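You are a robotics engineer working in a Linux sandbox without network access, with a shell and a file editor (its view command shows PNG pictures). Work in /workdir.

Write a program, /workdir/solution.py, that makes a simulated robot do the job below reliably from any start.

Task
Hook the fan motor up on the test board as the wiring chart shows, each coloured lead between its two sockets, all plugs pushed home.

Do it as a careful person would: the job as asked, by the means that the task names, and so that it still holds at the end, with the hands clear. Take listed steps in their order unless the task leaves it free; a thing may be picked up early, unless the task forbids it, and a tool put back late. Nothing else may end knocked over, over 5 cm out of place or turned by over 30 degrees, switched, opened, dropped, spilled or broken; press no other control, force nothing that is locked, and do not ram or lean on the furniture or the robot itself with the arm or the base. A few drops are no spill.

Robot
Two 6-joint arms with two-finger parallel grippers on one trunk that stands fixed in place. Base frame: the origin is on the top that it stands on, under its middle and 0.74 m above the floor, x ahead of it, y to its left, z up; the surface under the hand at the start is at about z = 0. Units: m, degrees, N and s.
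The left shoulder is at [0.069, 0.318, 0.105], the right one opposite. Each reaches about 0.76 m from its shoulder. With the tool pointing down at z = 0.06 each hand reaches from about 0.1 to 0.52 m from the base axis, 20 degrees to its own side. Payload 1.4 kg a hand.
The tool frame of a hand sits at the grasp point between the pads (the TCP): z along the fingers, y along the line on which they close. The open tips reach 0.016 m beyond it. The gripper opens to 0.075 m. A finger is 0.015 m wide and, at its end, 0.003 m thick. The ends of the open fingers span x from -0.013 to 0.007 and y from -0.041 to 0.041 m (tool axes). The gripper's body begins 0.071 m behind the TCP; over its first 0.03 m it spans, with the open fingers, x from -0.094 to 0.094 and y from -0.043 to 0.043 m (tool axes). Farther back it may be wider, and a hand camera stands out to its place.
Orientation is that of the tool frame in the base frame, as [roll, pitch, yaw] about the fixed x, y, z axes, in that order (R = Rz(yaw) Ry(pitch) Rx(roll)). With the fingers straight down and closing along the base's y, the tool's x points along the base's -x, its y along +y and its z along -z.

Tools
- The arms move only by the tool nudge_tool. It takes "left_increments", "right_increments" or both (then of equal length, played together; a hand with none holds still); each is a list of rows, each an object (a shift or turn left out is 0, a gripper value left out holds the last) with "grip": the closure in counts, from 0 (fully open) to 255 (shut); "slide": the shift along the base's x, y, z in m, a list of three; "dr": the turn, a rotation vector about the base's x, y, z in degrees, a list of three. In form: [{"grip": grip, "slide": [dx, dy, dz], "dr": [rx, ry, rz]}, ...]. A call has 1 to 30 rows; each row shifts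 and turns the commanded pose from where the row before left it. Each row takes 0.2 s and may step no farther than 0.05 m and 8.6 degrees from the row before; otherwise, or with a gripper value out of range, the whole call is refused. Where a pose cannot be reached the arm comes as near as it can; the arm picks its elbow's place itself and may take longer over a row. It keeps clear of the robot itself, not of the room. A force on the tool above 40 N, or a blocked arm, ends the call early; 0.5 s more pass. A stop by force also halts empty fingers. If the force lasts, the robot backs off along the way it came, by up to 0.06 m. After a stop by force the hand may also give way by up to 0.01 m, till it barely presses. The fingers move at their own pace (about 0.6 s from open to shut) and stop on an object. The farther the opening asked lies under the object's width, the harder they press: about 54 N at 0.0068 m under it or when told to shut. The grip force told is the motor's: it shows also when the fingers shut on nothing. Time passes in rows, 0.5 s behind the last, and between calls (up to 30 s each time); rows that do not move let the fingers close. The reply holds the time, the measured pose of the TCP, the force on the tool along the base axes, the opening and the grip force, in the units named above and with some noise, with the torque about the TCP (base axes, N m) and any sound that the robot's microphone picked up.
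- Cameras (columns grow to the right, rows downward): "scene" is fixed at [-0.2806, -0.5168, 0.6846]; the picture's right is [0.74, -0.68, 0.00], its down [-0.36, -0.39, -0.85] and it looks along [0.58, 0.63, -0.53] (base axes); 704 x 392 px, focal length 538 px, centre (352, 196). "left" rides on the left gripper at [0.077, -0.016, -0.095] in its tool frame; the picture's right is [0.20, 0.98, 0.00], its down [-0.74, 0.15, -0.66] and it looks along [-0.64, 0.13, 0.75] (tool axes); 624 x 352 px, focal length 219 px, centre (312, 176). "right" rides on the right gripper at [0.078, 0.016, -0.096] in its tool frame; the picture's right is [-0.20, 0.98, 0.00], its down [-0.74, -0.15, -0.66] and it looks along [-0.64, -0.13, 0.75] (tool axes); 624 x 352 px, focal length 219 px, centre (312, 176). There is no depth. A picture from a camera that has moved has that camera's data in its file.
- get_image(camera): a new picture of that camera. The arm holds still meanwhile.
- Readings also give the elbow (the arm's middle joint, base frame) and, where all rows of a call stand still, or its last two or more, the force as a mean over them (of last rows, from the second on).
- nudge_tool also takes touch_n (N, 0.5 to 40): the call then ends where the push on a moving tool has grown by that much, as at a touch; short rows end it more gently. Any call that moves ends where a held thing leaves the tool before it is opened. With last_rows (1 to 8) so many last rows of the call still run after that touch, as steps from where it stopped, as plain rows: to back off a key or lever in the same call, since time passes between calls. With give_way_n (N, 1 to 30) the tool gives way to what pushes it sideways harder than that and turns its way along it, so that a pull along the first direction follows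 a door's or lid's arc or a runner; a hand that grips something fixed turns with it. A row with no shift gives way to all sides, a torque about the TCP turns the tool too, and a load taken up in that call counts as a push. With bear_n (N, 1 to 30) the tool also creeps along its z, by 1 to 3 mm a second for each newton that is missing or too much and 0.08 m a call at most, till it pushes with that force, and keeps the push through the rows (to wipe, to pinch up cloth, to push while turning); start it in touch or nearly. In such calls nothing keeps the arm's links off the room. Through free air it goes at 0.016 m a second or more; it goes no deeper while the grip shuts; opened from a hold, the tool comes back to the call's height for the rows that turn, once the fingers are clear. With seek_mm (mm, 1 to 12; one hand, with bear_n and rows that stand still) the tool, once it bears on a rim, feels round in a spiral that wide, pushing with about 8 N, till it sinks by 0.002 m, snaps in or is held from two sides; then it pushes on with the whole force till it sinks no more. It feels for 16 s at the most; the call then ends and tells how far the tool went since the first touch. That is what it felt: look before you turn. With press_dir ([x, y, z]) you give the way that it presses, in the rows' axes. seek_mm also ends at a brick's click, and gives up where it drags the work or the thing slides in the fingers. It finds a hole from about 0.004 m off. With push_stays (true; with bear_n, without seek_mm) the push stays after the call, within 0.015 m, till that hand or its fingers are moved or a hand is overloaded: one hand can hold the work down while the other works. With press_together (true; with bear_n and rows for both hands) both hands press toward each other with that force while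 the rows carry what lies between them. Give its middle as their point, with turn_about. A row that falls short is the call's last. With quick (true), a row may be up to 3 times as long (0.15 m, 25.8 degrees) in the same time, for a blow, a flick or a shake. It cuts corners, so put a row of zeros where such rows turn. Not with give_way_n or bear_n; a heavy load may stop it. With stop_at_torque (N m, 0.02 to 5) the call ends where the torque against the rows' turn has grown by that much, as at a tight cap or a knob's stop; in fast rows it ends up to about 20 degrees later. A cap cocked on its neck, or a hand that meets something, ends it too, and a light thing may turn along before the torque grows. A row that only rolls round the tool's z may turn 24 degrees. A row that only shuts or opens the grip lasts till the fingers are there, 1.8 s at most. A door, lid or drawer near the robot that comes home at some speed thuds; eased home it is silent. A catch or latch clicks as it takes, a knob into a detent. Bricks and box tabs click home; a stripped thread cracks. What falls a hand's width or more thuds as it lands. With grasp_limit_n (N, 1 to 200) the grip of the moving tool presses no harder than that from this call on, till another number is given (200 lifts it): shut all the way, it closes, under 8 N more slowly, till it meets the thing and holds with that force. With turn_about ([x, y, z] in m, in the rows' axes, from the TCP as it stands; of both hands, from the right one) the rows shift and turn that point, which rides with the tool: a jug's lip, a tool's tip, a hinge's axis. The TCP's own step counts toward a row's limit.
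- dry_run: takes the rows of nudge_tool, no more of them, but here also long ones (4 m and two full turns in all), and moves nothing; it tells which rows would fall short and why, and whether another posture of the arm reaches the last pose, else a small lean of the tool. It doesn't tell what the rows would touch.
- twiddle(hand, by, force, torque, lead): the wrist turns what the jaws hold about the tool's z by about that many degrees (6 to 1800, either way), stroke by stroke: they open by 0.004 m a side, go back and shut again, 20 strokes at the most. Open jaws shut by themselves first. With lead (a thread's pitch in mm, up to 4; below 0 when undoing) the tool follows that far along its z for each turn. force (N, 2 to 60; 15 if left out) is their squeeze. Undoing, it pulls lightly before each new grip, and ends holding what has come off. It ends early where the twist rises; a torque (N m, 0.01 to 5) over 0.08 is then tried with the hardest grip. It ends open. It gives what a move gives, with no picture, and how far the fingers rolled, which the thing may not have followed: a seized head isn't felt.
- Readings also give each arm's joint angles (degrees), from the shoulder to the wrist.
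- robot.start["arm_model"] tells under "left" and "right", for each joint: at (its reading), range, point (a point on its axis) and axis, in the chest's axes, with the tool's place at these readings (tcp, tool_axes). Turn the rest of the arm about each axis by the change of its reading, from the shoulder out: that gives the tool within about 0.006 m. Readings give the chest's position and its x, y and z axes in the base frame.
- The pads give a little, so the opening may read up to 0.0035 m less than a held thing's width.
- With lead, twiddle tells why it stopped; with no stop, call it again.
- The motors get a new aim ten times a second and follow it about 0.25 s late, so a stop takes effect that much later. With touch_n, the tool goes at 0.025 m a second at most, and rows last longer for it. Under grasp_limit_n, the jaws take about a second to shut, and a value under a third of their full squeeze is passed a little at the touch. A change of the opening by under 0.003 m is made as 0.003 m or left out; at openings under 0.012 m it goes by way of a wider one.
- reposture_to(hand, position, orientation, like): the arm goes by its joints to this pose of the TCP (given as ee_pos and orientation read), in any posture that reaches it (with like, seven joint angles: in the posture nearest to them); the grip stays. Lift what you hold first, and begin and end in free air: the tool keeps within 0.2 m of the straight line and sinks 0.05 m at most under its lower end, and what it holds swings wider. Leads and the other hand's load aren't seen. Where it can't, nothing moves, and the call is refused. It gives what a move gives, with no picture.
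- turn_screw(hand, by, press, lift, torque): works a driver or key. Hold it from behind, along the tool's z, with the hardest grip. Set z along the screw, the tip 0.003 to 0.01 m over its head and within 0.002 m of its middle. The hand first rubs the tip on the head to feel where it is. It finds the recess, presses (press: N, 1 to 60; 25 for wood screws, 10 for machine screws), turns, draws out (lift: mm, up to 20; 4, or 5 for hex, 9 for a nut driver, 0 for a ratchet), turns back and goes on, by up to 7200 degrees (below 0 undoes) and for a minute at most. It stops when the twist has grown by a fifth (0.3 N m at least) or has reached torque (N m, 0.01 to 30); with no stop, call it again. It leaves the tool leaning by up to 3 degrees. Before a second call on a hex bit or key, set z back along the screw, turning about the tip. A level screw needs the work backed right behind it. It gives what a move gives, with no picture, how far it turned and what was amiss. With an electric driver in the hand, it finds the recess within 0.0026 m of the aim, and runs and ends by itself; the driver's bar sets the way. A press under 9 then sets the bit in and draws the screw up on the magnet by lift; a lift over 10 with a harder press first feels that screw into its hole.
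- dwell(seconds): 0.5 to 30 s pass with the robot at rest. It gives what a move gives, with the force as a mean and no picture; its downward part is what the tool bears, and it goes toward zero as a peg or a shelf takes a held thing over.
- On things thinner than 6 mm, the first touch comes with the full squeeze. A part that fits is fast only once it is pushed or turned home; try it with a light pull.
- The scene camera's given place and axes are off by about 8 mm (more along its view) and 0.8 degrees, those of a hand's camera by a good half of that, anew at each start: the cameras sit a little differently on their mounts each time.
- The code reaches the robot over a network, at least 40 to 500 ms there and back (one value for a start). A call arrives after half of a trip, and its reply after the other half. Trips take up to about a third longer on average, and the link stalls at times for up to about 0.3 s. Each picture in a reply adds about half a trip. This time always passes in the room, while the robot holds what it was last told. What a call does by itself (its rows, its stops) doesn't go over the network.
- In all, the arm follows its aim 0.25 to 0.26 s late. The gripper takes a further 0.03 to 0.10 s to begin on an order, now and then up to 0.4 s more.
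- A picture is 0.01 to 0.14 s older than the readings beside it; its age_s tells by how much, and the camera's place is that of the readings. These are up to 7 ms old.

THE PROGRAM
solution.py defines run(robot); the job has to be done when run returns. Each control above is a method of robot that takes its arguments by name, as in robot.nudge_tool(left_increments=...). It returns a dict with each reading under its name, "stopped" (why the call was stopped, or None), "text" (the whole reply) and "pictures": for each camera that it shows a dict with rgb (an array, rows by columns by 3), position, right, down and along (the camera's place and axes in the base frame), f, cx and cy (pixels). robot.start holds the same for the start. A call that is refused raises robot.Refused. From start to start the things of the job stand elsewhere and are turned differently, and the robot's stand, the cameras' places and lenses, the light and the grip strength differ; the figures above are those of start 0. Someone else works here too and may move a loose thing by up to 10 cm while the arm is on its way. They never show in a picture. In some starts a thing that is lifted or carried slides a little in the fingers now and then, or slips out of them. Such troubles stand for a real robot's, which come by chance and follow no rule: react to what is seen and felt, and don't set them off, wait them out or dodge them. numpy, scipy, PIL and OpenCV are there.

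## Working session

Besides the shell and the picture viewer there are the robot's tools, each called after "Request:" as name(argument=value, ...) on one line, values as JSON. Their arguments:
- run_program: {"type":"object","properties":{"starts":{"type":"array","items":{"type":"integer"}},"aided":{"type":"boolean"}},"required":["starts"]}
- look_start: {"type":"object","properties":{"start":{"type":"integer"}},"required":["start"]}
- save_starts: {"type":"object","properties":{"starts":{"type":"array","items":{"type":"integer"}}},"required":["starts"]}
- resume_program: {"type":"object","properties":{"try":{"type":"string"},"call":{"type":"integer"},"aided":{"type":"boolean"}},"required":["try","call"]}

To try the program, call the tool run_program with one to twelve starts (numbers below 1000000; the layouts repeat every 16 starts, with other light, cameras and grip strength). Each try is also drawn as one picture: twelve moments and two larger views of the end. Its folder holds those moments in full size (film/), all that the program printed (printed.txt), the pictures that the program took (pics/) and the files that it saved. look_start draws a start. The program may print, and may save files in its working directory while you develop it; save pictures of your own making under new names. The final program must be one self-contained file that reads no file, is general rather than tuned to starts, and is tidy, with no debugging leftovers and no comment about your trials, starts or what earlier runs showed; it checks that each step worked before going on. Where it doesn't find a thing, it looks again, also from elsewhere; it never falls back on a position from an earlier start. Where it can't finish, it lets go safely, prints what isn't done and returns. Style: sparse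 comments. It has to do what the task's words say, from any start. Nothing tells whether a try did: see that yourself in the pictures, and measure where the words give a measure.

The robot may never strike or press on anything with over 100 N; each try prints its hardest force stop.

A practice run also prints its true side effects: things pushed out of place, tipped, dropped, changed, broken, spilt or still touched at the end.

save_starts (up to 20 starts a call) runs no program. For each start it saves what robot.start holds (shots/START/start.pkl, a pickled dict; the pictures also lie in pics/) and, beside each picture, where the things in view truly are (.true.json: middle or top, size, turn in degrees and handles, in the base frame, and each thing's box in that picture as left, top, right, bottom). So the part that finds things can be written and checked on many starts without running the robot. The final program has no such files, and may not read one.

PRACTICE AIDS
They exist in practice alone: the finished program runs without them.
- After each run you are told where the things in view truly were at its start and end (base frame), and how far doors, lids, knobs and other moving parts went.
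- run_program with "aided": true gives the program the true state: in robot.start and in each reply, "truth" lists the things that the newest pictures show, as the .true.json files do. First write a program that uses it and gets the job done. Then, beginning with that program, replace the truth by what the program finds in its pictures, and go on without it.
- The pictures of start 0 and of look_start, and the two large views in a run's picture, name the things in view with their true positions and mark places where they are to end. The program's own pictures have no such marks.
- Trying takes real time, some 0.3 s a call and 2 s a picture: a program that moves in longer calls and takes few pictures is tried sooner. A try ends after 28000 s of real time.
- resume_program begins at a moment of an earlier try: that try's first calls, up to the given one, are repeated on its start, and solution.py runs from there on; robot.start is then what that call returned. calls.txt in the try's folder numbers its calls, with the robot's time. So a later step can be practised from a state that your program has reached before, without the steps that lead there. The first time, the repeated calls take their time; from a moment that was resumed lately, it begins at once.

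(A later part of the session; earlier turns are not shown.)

Request:
run_program(starts=[99,100,101,102,103,104,105,106,108,110,111,113], aided=true)

```text
start 99: the program ran to its end; ended at 1468 s after 702 calls; force stops 0; side effects: none; picture: runs/025_start99/film.png
truly, at the start (base frame, m): brown patch lead middle [0.347, 0.178, 0.003]; brown banana plug middle [0.324, 0.065, 0.007], turned -7.0 degrees; brown banana plug middle [0.362, 0.064, 0.007], turned -174.0 degrees; blue patch lead middle [0.189, -0.56, 0.003]; blue banana plug middle [0.182, -0.445, 0.007], turned -179.0 degrees; blue banana plug middle [0.22, -0.449, 0.007], turned -8.0 degrees; white patch lead middle [0.517, 0.215, 0.004]; white banana plug middle [0.531, 0.1, 0.006], turned -172.0 degrees; white banana plug middle [0.564, 0.111, 0.007], turned -164.0 degrees; yellow patch lead middle [0.439, -0.578, 0.003]; yellow banana plug middle [0.432, -0.463, 0.007], turned 175.0 degrees; yellow banana plug middle [0.47, -0.467, 0.007], turned -7.0 degrees; red patch lead middle [0.239, 0.14, 0.003]; red banana plug middle [0.178, 0.042, 0.007], turned -23.0 degrees; red banana plug middle [0.213, 0.027, 0.007], turned 159.0 degrees; black patch lead middle [0.463, 0.204, 0.004]
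truly, at the end (base frame, m): brown patch lead middle [0.257, -0.257, 0.056]; brown banana plug middle [0.297, -0.12, 0.057], turned -175.0 degrees; brown banana plug middle [0.231, -0.356, 0.013], turned -110.0 degrees; blue patch lead middle [0.397, -0.053, 0.068]; blue banana plug middle [0.415, -0.09, 0.057], turned -122.0 degrees; blue banana plug middle [0.297, -0.02, 0.057], turned -154.0 degrees; white patch lead middle [0.39, -0.144, 0.085]; white banana plug middle [0.297, -0.156, 0.057], turned 55.0 degrees; white banana plug middle [0.415, -0.126, 0.058], turned 79.0 degrees; yellow patch lead middle [0.378, -0.184, 0.081]; yellow banana plug middle [0.297, -0.192, 0.057], turned -171.0 degrees; yellow banana plug middle [0.415, -0.162, 0.057], turned 41.0 degrees; red patch lead middle [0.399, -0.256, 0.075]; red banana plug middle [0.297, -0.228, 0.057], turned 8.0 degrees; red banana plug middle [0.415, -0.198, 0.057], turned -168.0 degrees; black patch lead middle [0.319, -0.221, 0.1]
seated 11 setbacks 26 cpu 97

start 100: the program ran to its end; ended at 1756 s after 718 calls; force stops 1, the hardest at 44 N; side effects: none; picture: runs/025_start100/film.png
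truly, at the start (base frame, m): brown patch lead middle [0.347, 0.301, 0.003]; brown banana plug middle [0.32, 0.189, 0.007], turned -9.0 degrees; brown banana plug middle [0.358, 0.186, 0.007], turned -177.0 degrees; blue patch lead middle [0.29, -0.457, 0.003]; white patch lead middle [0.558, 0.3, 0.003]; white banana plug middle [0.55, 0.184, 0.007], turned 1.0 degrees; white banana plug middle [0.588, 0.188, 0.007], turned -167.0 degrees; yellow patch lead middle [0.509, -0.432, 0.003]; yellow banana plug middle [0.458, -0.328, 0.007], turned -163.0 degrees; yellow banana plug middle [0.495, -0.317, 0.007], turned 15.0 degrees; red patch lead middle [0.229, 0.257, 0.003]; red banana plug middle [0.168, 0.159, 0.007], turned -23.0 degrees; red banana plug middle [0.203, 0.145, 0.007], turned 158.0 degrees; black patch lead middle [0.447, 0.326, 0.003]; black banana plug middle [0.398, 0.221, 0.007], turned -20.0 degrees; black banana plug middle [0.435, 0.211, 0.007], turned 172.0 degrees
truly, at the end (base frame, m): brown patch lead middle [0.328, -0.033, 0.085]; brown banana plug middle [0.297, 0.044, 0.057], turned -66.0 degrees; brown banana plug middle [0.297, -0.02, 0.057], turned 98.0 degrees; blue patch lead middle [0.385, 0.058, 0.067]; blue banana plug middle [0.415, 0.01, 0.057], turned -84.0 degrees; blue banana plug middle [0.297, 0.08, 0.057], turned -129.0 degrees; white patch lead middle [0.396, -0.015, 0.078]; white banana plug middle [0.297, -0.056, 0.057], turned -15.0 degrees; white banana plug middle [0.415, -0.026, 0.057], turned 147.0 degrees; yellow patch lead middle [0.398, -0.071, 0.076]; yellow banana plug middle [0.297, -0.092, 0.057], turned -98.0 degrees; yellow banana plug middle [0.415, -0.062, 0.057], turned -5.0 degrees; red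 patch lead middle [0.378, -0.066, 0.064]; red banana plug middle [0.297, -0.128, 0.057], turned -162.0 degrees; red banana plug middle [0.415, -0.098, 0.057], turned 32.0 degrees; black patch lead middle [0.391, -0.13, 0.087]
seated 14 setbacks 11 cpu 90

start 101: the program ran to its end; ended at 1168 s after 546 calls; force stops 0; side effects: none; picture: runs/025_start101/film.png
truly, at the start (base frame, m): brown patch lead middle [0.279, 0.615, 0.003]; brown banana plug middle [0.273, 0.499, 0.007], turned 2.0 degrees; brown banana plug middle [0.311, 0.503, 0.007], turned -166.0 degrees; blue patch lead middle [0.096, -0.079, 0.003]; blue banana plug middle [0.094, 0.037, 0.007], turned 178.0 degrees; blue banana plug middle [0.131, 0.031, 0.007], turned -10.0 degrees; white patch lead middle [0.432, 0.589, 0.003]; white banana plug middle [0.415, 0.475, 0.007], turned -4.0 degrees; white banana plug middle [0.453, 0.476, 0.007], turned -171.0 degrees; yellow patch lead middle [0.358, -0.135, 0.005]; yellow banana plug middle [0.359, -0.021, 0.006], turned 174.0 degrees; yellow banana plug middle [0.395, -0.025, 0.006], turned 171.0 degrees; red patch lead middle [0.168, 0.59, 0.003]; red banana plug middle [0.184, 0.475, 0.007], turned 17.0 degrees; red banana plug middle [0.22, 0.487, 0.007], turned -162.0 degrees; black patch lead middle [0.363, 0.595, 0.003]
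truly, at the end (base frame, m): brown patch lead middle [0.278, 0.261, 0.085]; brown banana plug middle [0.247, 0.28, 0.057], turned 86.0 degrees; blue patch lead middle [0.285, 0.302, 0.084]; blue banana plug middle [0.365, 0.31, 0.057], turned 180.0 degrees; white patch lead middle [0.347, 0.232, 0.082]; white banana plug middle [0.247, 0.244, 0.057], turned -35.0 degrees; white banana plug middle [0.365, 0.274, 0.057], turned 173.0 degrees; yellow patch lead middle [0.318, 0.222, 0.079]; yellow banana plug middle [0.247, 0.207, 0.063], turned -112.0 degrees; yellow banana plug middle [0.365, 0.238, 0.057], turned 88.0 degrees; red patch lead middle [0.316, 0.2, 0.089]; red banana plug middle [0.247, 0.172, 0.057], turned -11.0 degrees; red banana plug middle [0.365, 0.202, 0.057], turned -164.0 degrees; black patch lead middle [0.324, 0.124, 0.064]; black banana plug middle [0.247, 0.108, 0.057], turned -24.0 degrees; black banana plug middle [0.365, 0.166, 0.057], turned -113.0 degrees
seated 14 setbacks 5 cpu 48

start 102: the program ran to its end; ended at 1511 s after 633 calls; force stops 2, the hardest at 49 N; side effects: none; picture: runs/025_start102/film.png
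truly, at the start (base frame, m): brown patch lead middle [0.33, 0.188, 0.003]; brown banana plug middle [0.313, 0.074, 0.007], turned -4.0 degrees; brown banana plug middle [0.351, 0.074, 0.007], turned -172.0 degrees; blue patch lead middle [0.12, -0.532, 0.003]; blue banana plug middle [0.158, -0.423, 0.007], turned 158.0 degrees; blue banana plug middle [0.191, -0.441, 0.007], turned -30.0 degrees; white patch lead middle [0.492, 0.231, 0.003]; white banana plug middle [0.477, 0.116, 0.007], turned -3.0 degrees; white banana plug middle [0.515, 0.117, 0.007], turned -170.0 degrees; yellow patch lead middle [0.413, -0.59, 0.003]; yellow banana plug middle [0.434, -0.476, 0.007], turned 160.0 degrees; yellow banana plug middle [0.47, -0.489, 0.007], turned -21.0 degrees; red patch lead middle [0.165, 0.184, 0.003]; red banana plug middle [0.157, 0.069, 0.007], turned 5.0 degrees; red banana plug middle [0.195, 0.073, 0.007], turned -174.0 degrees; black patch lead middle [0.431, 0.182, 0.003]
truly, at the end (base frame, m): brown patch lead middle [0.314, -0.141, 0.086]; brown banana plug middle [0.297, -0.12, 0.057], turned -92.0 degrees; brown banana plug middle [0.297, -0.056, 0.057], turned -92.0 degrees; blue patch lead middle [0.378, -0.037, 0.062]; blue banana plug middle [0.415, -0.09, 0.057], turned 42.0 degrees; blue banana plug middle [0.297, -0.02, 0.057], turned 130.0 degrees; white patch lead middle [0.372, -0.206, 0.083]; white banana plug middle [0.297, -0.156, 0.057], turned -44.0 degrees; white banana plug middle [0.415, -0.126, 0.057], turned 134.0 degrees; yellow patch lead middle [0.336, -0.188, 0.069]; yellow banana plug middle [0.297, -0.192, 0.057], turned 144.0 degrees; yellow banana plug middle [0.415, -0.162, 0.057], turned -42.0 degrees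; red patch lead middle [0.388, -0.257, 0.077]; red banana plug middle [0.415, -0.198, 0.057], turned 39.0 degrees; red banana plug middle [0.297, -0.228, 0.057], turned 10.0 degrees; black patch lead middle [0.381, -0.308, 0.075]
seated 14 setbacks 3 cpu 55

start 103: the program ran to its end; ended at 1462 s after 702 calls; force stops 1, the hardest at 40 N; side effects: none; picture: runs/025_start103/film.png
truly, at the start (base frame, m): brown patch lead middle [0.346, 0.323, 0.003]; brown banana plug middle [0.322, 0.209, 0.007], turned -47.0 degrees; brown banana plug middle [0.36, 0.208, 0.007], turned -4.0 degrees; blue patch lead middle [0.267, -0.507, 0.003]; white patch lead middle [0.489, 0.306, 0.003]; white banana plug middle [0.491, 0.189, 0.007], turned -174.0 degrees; white banana plug middle [0.521, 0.197, 0.007], turned 6.0 degrees; yellow patch lead middle [0.465, -0.439, 0.003]; yellow banana plug middle [0.455, -0.323, 0.007], turned 175.0 degrees; yellow banana plug middle [0.493, -0.327, 0.007], turned -7.0 degrees; red patch lead middle [0.212, 0.244, 0.003]; red banana plug middle [0.137, 0.155, 0.007], turned -31.0 degrees; red banana plug middle [0.17, 0.136, 0.007], turned 150.0 degrees; black patch lead middle [0.389, 0.296, 0.006]; black banana plug middle [0.398, 0.183, 0.007], turned 11.0 degrees; black banana plug middle [0.429, 0.192, 0.007], turned 26.0 degrees
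truly, at the end (base frame, m): brown patch lead middle [0.359, -0.005, 0.103]; brown banana plug middle [0.297, -0.02, 0.057], turned -12.0 degrees; brown banana plug middle [0.297, 0.044, 0.057], turned 127.0 degrees; blue patch lead middle [0.392, 0.079, 0.072]; blue banana plug middle [0.297, 0.08, 0.057], turned -135.0 degrees; blue banana plug middle [0.415, 0.01, 0.057], turned 39.0 degrees; white patch lead middle [0.165, -0.151, 0.02]; white banana plug middle [0.199, -0.147, 0.007], turned 36.0 degrees; white banana plug middle [0.148, -0.136, 0.007], turned -106.0 degrees; yellow patch lead middle [0.342, -0.067, 0.072]; yellow banana plug middle [0.415, -0.062, 0.057], turned 72.0 degrees; red patch lead middle [0.379, -0.075, 0.083]; red banana plug middle [0.415, -0.098, 0.057], turned -161.0 degrees; black patch lead middle [0.356, -0.133, 0.08]; black banana plug middle [0.415, -0.134, 0.057], turned 44.0 degrees; purple patch lead middle [0.359, -0.154, 0.081]
seated 12 setbacks 8 cpu 69

start 104: the program ran to its end; ended at 1364 s after 635 calls; force stops 0; side effects: none; picture: runs/025_start104/film.png
truly, at the start (base frame, m): brown patch lead middle [0.34, 0.397, 0.003]; brown banana plug middle [0.315, 0.284, 0.007], turned -8.0 degrees; brown banana plug middle [0.352, 0.282, 0.007], turned -176.0 degrees; blue patch lead middle [0.184, -0.321, 0.003]; blue banana plug middle [0.174, -0.206, 0.007], turned -178.0 degrees; blue banana plug middle [0.212, -0.209, 0.007], turned -6.0 degrees; white patch lead middle [0.502, 0.38, 0.003]; white banana plug middle [0.495, 0.265, 0.007], turned 1.0 degrees; white banana plug middle [0.533, 0.268, 0.007], turned -166.0 degrees; yellow patch lead middle [0.467, -0.339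, 0.003]; yellow banana plug middle [0.509, -0.231, 0.007], turned 153.0 degrees; yellow banana plug middle [0.542, -0.25, 0.007], turned -32.0 degrees; red patch lead middle [0.192, 0.284, 0.003]; red banana plug middle [0.151, 0.176, 0.007], turned -12.0 degrees; red banana plug middle [0.188, 0.168, 0.007], turned 170.0 degrees; black patch lead middle [0.428, 0.429, 0.003]
truly, at the end (base frame, m): brown patch lead middle [0.31, 0.054, 0.113]; brown banana plug middle [0.297, 0.144, 0.057], turned -55.0 degrees; brown banana plug middle [0.297, 0.08, 0.057], turned 98.0 degrees; blue patch lead middle [0.363, 0.155, 0.071]; blue banana plug middle [0.297, 0.18, 0.057], turned 42.0 degrees; blue banana plug middle [0.415, 0.11, 0.057], turned 38.0 degrees; white patch lead middle [0.388, 0.058, 0.081]; white banana plug middle [0.297, 0.044, 0.057], turned -31.0 degrees; white banana plug middle [0.415, 0.074, 0.057], turned 23.0 degrees; yellow patch lead middle [0.379, 0.011, 0.092]; yellow banana plug middle [0.415, 0.038, 0.057], turned -55.0 degrees; red patch lead middle [0.374, -0.023, 0.077]; red banana plug middle [0.415, 0.002, 0.057], turned -175.0 degrees; black patch lead middle [0.395, -0.077, 0.077]; black banana plug middle [0.415, -0.034, 0.057], turned -132.0 degrees; purple patch lead middle [0.357, -0.045, 0.117]
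seated 14 setbacks 5 cpu 65

start 105: the program ran to its end; ended at 1737 s after 829 calls; force stops 0; side effects: none; picture: runs/025_start105/film.png
truly, at the start (base frame, m): brown patch lead middle [0.307, 0.609, 0.003]; brown banana plug middle [0.267, 0.501, 0.007], turned 173.0 degrees; brown banana plug middle [0.304, 0.493, 0.007], turned 173.0 degrees; blue patch lead middle [0.06, -0.09, 0.003]; blue banana plug middle [0.104, 0.016, 0.007], turned 154.0 degrees; blue banana plug middle [0.137, -0.004, 0.007], turned -34.0 degrees; white patch lead middle [0.432, 0.612, 0.003]; white banana plug middle [0.433, 0.497, 0.007], turned 5.0 degrees; white banana plug middle [0.47, 0.503, 0.007], turned -162.0 degrees; yellow patch lead middle [0.446, -0.178, 0.003]; yellow banana plug middle [0.421, -0.065, 0.007], turned -176.0 degrees; yellow banana plug middle [0.459, -0.063, 0.007], turned 2.0 degrees; red patch lead middle [0.186, 0.62, 0.003]; red banana plug middle [0.153, 0.509, 0.007], turned -8.0 degrees; red banana plug middle [0.19, 0.505, 0.007], turned 173.0 degrees; black patch lead middle [0.369, 0.616, 0.003]
truly, at the end (base frame, m): brown patch lead middle [0.275, 0.274, 0.08]; brown banana plug middle [0.247, 0.344, 0.057], turned 28.0 degrees; brown banana plug middle [0.247, 0.28, 0.057], turned 123.0 degrees; blue patch lead middle [0.275, 0.359, 0.092]; blue banana plug middle [0.365, 0.31, 0.057], turned -154.0 degrees; blue banana plug middle [0.247, 0.38, 0.057], turned -165.0 degrees; white patch lead middle [0.347, 0.232, 0.083]; white banana plug middle [0.247, 0.244, 0.058], turned -56.0 degrees; white banana plug middle [0.365, 0.274, 0.059], turned 165.0 degrees; yellow patch lead middle [0.329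, 0.241, 0.065]; yellow banana plug middle [0.365, 0.238, 0.057], turned -77.0 degrees; yellow banana plug middle [0.247, 0.208, 0.057], turned 0.0 degrees; red patch lead middle [0.317, 0.14, 0.062]; red banana plug middle [0.365, 0.202, 0.057], turned 168.0 degrees; red banana plug middle [0.247, 0.172, 0.057], turned -15.0 degrees; black patch lead middle [0.321, 0.164, 0.088]
seated 14 setbacks 15 cpu 69

start 106: the program ran to its end; ended at 1830 s after 858 calls; force stops 1, the hardest at 40 N; side effects: none; picture: runs/025_start106/film.png
truly, at the start (base frame, m): brown patch lead middle [0.33, 0.421, 0.003]; brown banana plug middle [0.322, 0.305, 0.007], turned 1.0 degrees; brown banana plug middle [0.36, 0.309, 0.007], turned -167.0 degrees; blue patch lead middle [0.19, -0.288, 0.003]; blue banana plug middle [0.156, -0.177, 0.007], turned -166.0 degrees; blue banana plug middle [0.193, -0.172, 0.007], turned 6.0 degrees; white patch lead middle [0.55, 0.424, 0.003]; white banana plug middle [0.49, 0.325, 0.007], turned -26.0 degrees; white banana plug middle [0.526, 0.311, 0.007], turned 166.0 degrees; yellow patch lead middle [0.463, -0.335, 0.003]; yellow banana plug middle [0.409, -0.232, 0.007], turned -161.0 degrees; yellow banana plug middle [0.445, -0.22, 0.007], turned 17.0 degrees; red patch lead middle [0.182, 0.359, 0.003]; red banana plug middle [0.172, 0.244, 0.007], turned 4.0 degrees; red banana plug middle [0.21, 0.247, 0.007], turned -174.0 degrees; black patch lead middle [0.403, 0.439, 0.003]
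truly, at the end (base frame, m): brown patch lead middle [0.33, 0.066, 0.08]; brown banana plug middle [0.297, 0.144, 0.057], turned -48.0 degrees; brown banana plug middle [0.297, 0.08, 0.057], turned 68.0 degrees; blue patch lead middle [0.358, 0.109, 0.066]; blue banana plug middle [0.415, 0.11, 0.057], turned -75.0 degrees; blue banana plug middle [0.297, 0.18, 0.057], turned -139.0 degrees; white patch lead middle [0.365, 0.05, 0.066]; white banana plug middle [0.415, 0.074, 0.057], turned 97.0 degrees; white banana plug middle [0.297, 0.043, 0.061], turned 46.0 degrees; yellow patch lead middle [0.363, 0.034, 0.061]; yellow banana plug middle [0.297, 0.008, 0.06], turned -142.0 degrees; yellow banana plug middle [0.415, 0.038, 0.057], turned -159.0 degrees; red patch lead middle [0.335, -0.017, 0.064]; red banana plug middle [0.415, 0.002, 0.058], turned 148.0 degrees; red banana plug middle [0.297, -0.028, 0.057], turned -24.0 degrees; black patch lead middle [0.378, -0.036, 0.084]
seated 14 setbacks 6 cpu 71

start 108: the program ran to its end; ended at 1610 s after 742 calls; force stops 0; side effects: none; picture: runs/025_start108/film.png
truly, at the start (base frame, m): brown patch lead middle [0.351, 0.612, 0.003]; brown banana plug middle [0.322, 0.497, 0.007], turned -12.0 degrees; brown banana plug middle [0.361, 0.5, 0.007], turned -2.0 degrees; blue patch lead middle [0.19, -0.089, 0.003]; blue banana plug middle [0.129, 0.01, 0.007], turned -151.0 degrees; blue banana plug middle [0.165, 0.024, 0.007], turned 20.0 degrees; white patch lead middle [0.508, 0.629, 0.003]; white banana plug middle [0.469, 0.52, 0.007], turned -15.0 degrees; white banana plug middle [0.506, 0.513, 0.007], turned 178.0 degrees; yellow patch lead middle [0.498,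 -0.143, 0.003]; yellow banana plug middle [0.484, -0.028, 0.007], turned 178.0 degrees; yellow banana plug middle [0.522, -0.029, 0.007], turned -3.0 degrees; red patch lead middle [0.133, 0.583, 0.003]; red banana plug middle [0.172, 0.475, 0.007], turned 29.0 degrees; red banana plug middle [0.205, 0.493, 0.007], turned -150.0 degrees; black patch lead middle [0.416, 0.595, 0.003]
truly, at the end (base frame, m): brown patch lead middle [0.333, 0.294, 0.078]; brown banana plug middle [0.297, 0.28, 0.057], turned -133.0 degrees; brown banana plug middle [0.297, 0.344, 0.057], turned 19.0 degrees; blue patch lead middle [0.394, 0.314, 0.09]; blue banana plug middle [0.415, 0.31, 0.057], turned -37.0 degrees; blue banana plug middle [0.297, 0.38, 0.057], turned 150.0 degrees; white patch lead middle [0.35, 0.304, 0.078]; white banana plug middle [0.297, 0.244, 0.057], turned -60.0 degrees; white banana plug middle [0.415, 0.274, 0.057], turned 172.0 degrees; yellow patch lead middle [0.404, 0.233, 0.085]; yellow banana plug middle [0.297, 0.208, 0.057], turned 161.0 degrees; yellow banana plug middle [0.415, 0.238, 0.059], turned 13.0 degrees; red patch lead middle [0.391, 0.157, 0.068]; red banana plug middle [0.415, 0.202, 0.057], turned -175.0 degrees; red banana plug middle [0.297, 0.172, 0.057], turned -4.0 degrees; black patch lead middle [0.4, 0.164, 0.085]
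seated 13 setbacks 10 cpu 70

start 110: the program ran to its end; ended at 1085 s after 487 calls; force stops 0; side effects: none; picture: runs/025_start110/film.png
truly, at the start (base frame, m): brown patch lead middle [0.317, 0.341, 0.003]; brown banana plug middle [0.317, 0.225, 0.007], turned 4.0 degrees; brown banana plug middle [0.354, 0.231, 0.007], turned -163.0 degrees; blue patch lead middle [0.217, -0.473, 0.003]; white patch lead middle [0.52, 0.313, 0.003]; white banana plug middle [0.511, 0.197, 0.007], turned 0.0 degrees; white banana plug middle [0.549, 0.2, 0.007], turned -168.0 degrees; yellow patch lead middle [0.494, -0.455, 0.003]; yellow banana plug middle [0.483, -0.34, 0.007], turned 176.0 degrees; yellow banana plug middle [0.521, -0.343, 0.007], turned -5.0 degrees; red patch lead middle [0.204, 0.326, 0.003]; red banana plug middle [0.236, 0.214, 0.007], turned 25.0 degrees; red banana plug middle [0.27, 0.231, 0.007], turned -154.0 degrees; black patch lead middle [0.387, 0.331, 0.003]; black banana plug middle [0.398, 0.215, 0.007], turned 10.0 degrees; black banana plug middle [0.434, 0.225, 0.007], turned -157.0 degrees
truly, at the end (base frame, m): brown patch lead middle [0.317, -0.045, 0.114]; brown banana plug middle [0.297, 0.044, 0.057], turned -74.0 degrees; brown banana plug middle [0.297, -0.02, 0.057], turned 153.0 degrees; blue patch lead middle [0.376, 0.052, 0.063]; blue banana plug middle [0.415, 0.01, 0.057], turned -2.0 degrees; blue banana plug middle [0.297, 0.08, 0.057], turned -158.0 degrees; white patch lead middle [0.384, -0.089, 0.11]; white banana plug middle [0.297, -0.056, 0.057], turned -49.0 degrees; white banana plug middle [0.415, -0.026, 0.057], turned 119.0 degrees; yellow patch lead middle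 [0.362, -0.074, 0.094]; yellow banana plug middle [0.297, -0.092, 0.057], turned -99.0 degrees; yellow banana plug middle [0.415, -0.062, 0.057], turned 37.0 degrees; red patch lead middle [0.352, -0.086, 0.07]; red banana plug middle [0.297, -0.128, 0.057], turned -20.0 degrees; red banana plug middle [0.415, -0.098, 0.057], turned -133.0 degrees; black patch lead middle [0.404, -0.182, 0.075]
seated 14 setbacks 1 cpu 54

start 111: the program ran to its end; ended at 1379 s after 544 calls; force stops 0; side effects: none; picture: runs/025_start111/film.png
truly, at the start (base frame, m): brown patch lead middle [0.343, 0.603, 0.003]; brown banana plug middle [0.316, 0.49, 0.007], turned -9.0 degrees; brown banana plug middle [0.354, 0.488, 0.007], turned -176.0 degrees; blue patch lead middle [0.117, -0.063, 0.003]; blue banana plug middle [0.138, 0.051, 0.007], turned 166.0 degrees; blue banana plug middle [0.174, 0.038, 0.007], turned -22.0 degrees; white patch lead middle [0.523, 0.602, 0.003]; white banana plug middle [0.47, 0.5, 0.007], turned -23.0 degrees; white banana plug middle [0.506, 0.488, 0.007], turned 170.0 degrees; yellow patch lead middle [0.414, -0.195, 0.003]; yellow banana plug middle [0.419, -0.08, 0.007], turned 169.0 degrees; yellow banana plug middle [0.457, -0.088, 0.007], turned -13.0 degrees; red patch lead middle [0.189, 0.588, 0.003]; red banana plug middle [0.232, 0.48, 0.007], turned 30.0 degrees; red banana plug middle [0.264, 0.5, 0.007], turned -148.0 degrees; black patch lead middle [0.413, 0.595, 0.003]
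truly, at the end (base frame, m): brown patch lead middle [0.336, 0.274, 0.08]; brown banana plug middle [0.297, 0.344, 0.057], turned 36.0 degrees; brown banana plug middle [0.297, 0.28, 0.057], turned 102.0 degrees; blue patch lead middle [0.348, 0.299, 0.082]; blue banana plug middle [0.415, 0.31, 0.057], turned -167.0 degrees; blue banana plug middle [0.297, 0.38, 0.057], turned -170.0 degrees; white patch lead middle [0.386, 0.209, 0.083]; white banana plug middle [0.297, 0.244, 0.057], turned 10.0 degrees; white banana plug middle [0.415, 0.274, 0.057], turned 161.0 degrees; yellow patch lead middle [0.345, 0.162, 0.06]; yellow banana plug middle [0.297, 0.209, 0.061], turned 90.0 degrees; red patch lead middle [0.359, 0.223, 0.079]; red banana plug middle [0.297, 0.172, 0.057], turned 12.0 degrees; red banana plug middle [0.415, 0.202, 0.057], turned 50.0 degrees; black patch lead middle [0.393, 0.168, 0.096]; black banana plug middle [0.297, 0.108, 0.057], turned -25.0 degrees
seated 10 setbacks 18 cpu 72

start 113: the program ran to its end; ended at 1467 s after 657 calls; force stops 0; side effects: none; picture: runs/025_start113/film.png
truly, at the start (base frame, m): brown patch lead middle [0.301, 0.533, 0.003]; brown banana plug middle [0.27, 0.421, 0.007], turned -11.0 degrees; brown banana plug middle [0.307, 0.417, 0.007], turned -179.0 degrees; blue patch lead middle [0.227, -0.202, 0.003]; blue banana plug middle [0.193, -0.092, 0.007], turned -166.0 degrees; blue banana plug middle [0.23, -0.087, 0.007], turned 6.0 degrees; white patch lead middle [0.502, 0.548, 0.003]; white banana plug middle [0.477, 0.435, 0.007], turned -8.0 degrees; white banana plug middle [0.515, 0.433, 0.007], turned -175.0 degrees; yellow patch lead middle [0.469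, -0.184, 0.003]; yellow banana plug middle [0.383, -0.107, 0.007], turned -140.0 degrees; yellow banana plug middle [0.413, -0.083, 0.007], turned 38.0 degrees; red patch lead middle [0.151, 0.521, 0.003]; red banana plug middle [0.187, 0.411, 0.007], turned 27.0 degrees; red banana plug middle [0.22, 0.428, 0.007], turned -151.0 degrees; black patch lead middle [0.4, 0.535, 0.003]
truly, at the end (base frame, m): brown patch lead middle [0.306, 0.241, 0.095]; brown banana plug middle [0.247, 0.294, 0.057], turned -46.0 degrees; brown banana plug middle [0.247, 0.23, 0.057], turned -76.0 degrees; blue patch lead middle [0.32, 0.252, 0.08]; blue banana plug middle [0.365, 0.26, 0.057], turned -30.0 degrees; white patch lead middle [0.227, 0.293, 0.056]; white banana plug middle [0.247, 0.194, 0.057], turned 3.0 degrees; yellow patch lead middle [0.291, 0.245, 0.032]; yellow banana plug middle [0.251, 0.422, 0.007], turned -141.0 degrees; yellow banana plug middle [0.247, 0.158, 0.057], turned 170.0 degrees; red patch lead middle [0.308, 0.129, 0.066]; red banana plug middle [0.247, 0.122, 0.057], turned -14.0 degrees; red banana plug middle [0.365, 0.152, 0.057], turned -138.0 degrees; black patch lead middle [0.317, 0.066, 0.064]; black banana plug middle [0.247, 0.058, 0.057], turned -32.0 degrees; black banana plug middle [0.365, 0.116, 0.057], turned -94.0 degrees
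seated 12 setbacks 16 cpu 76
```

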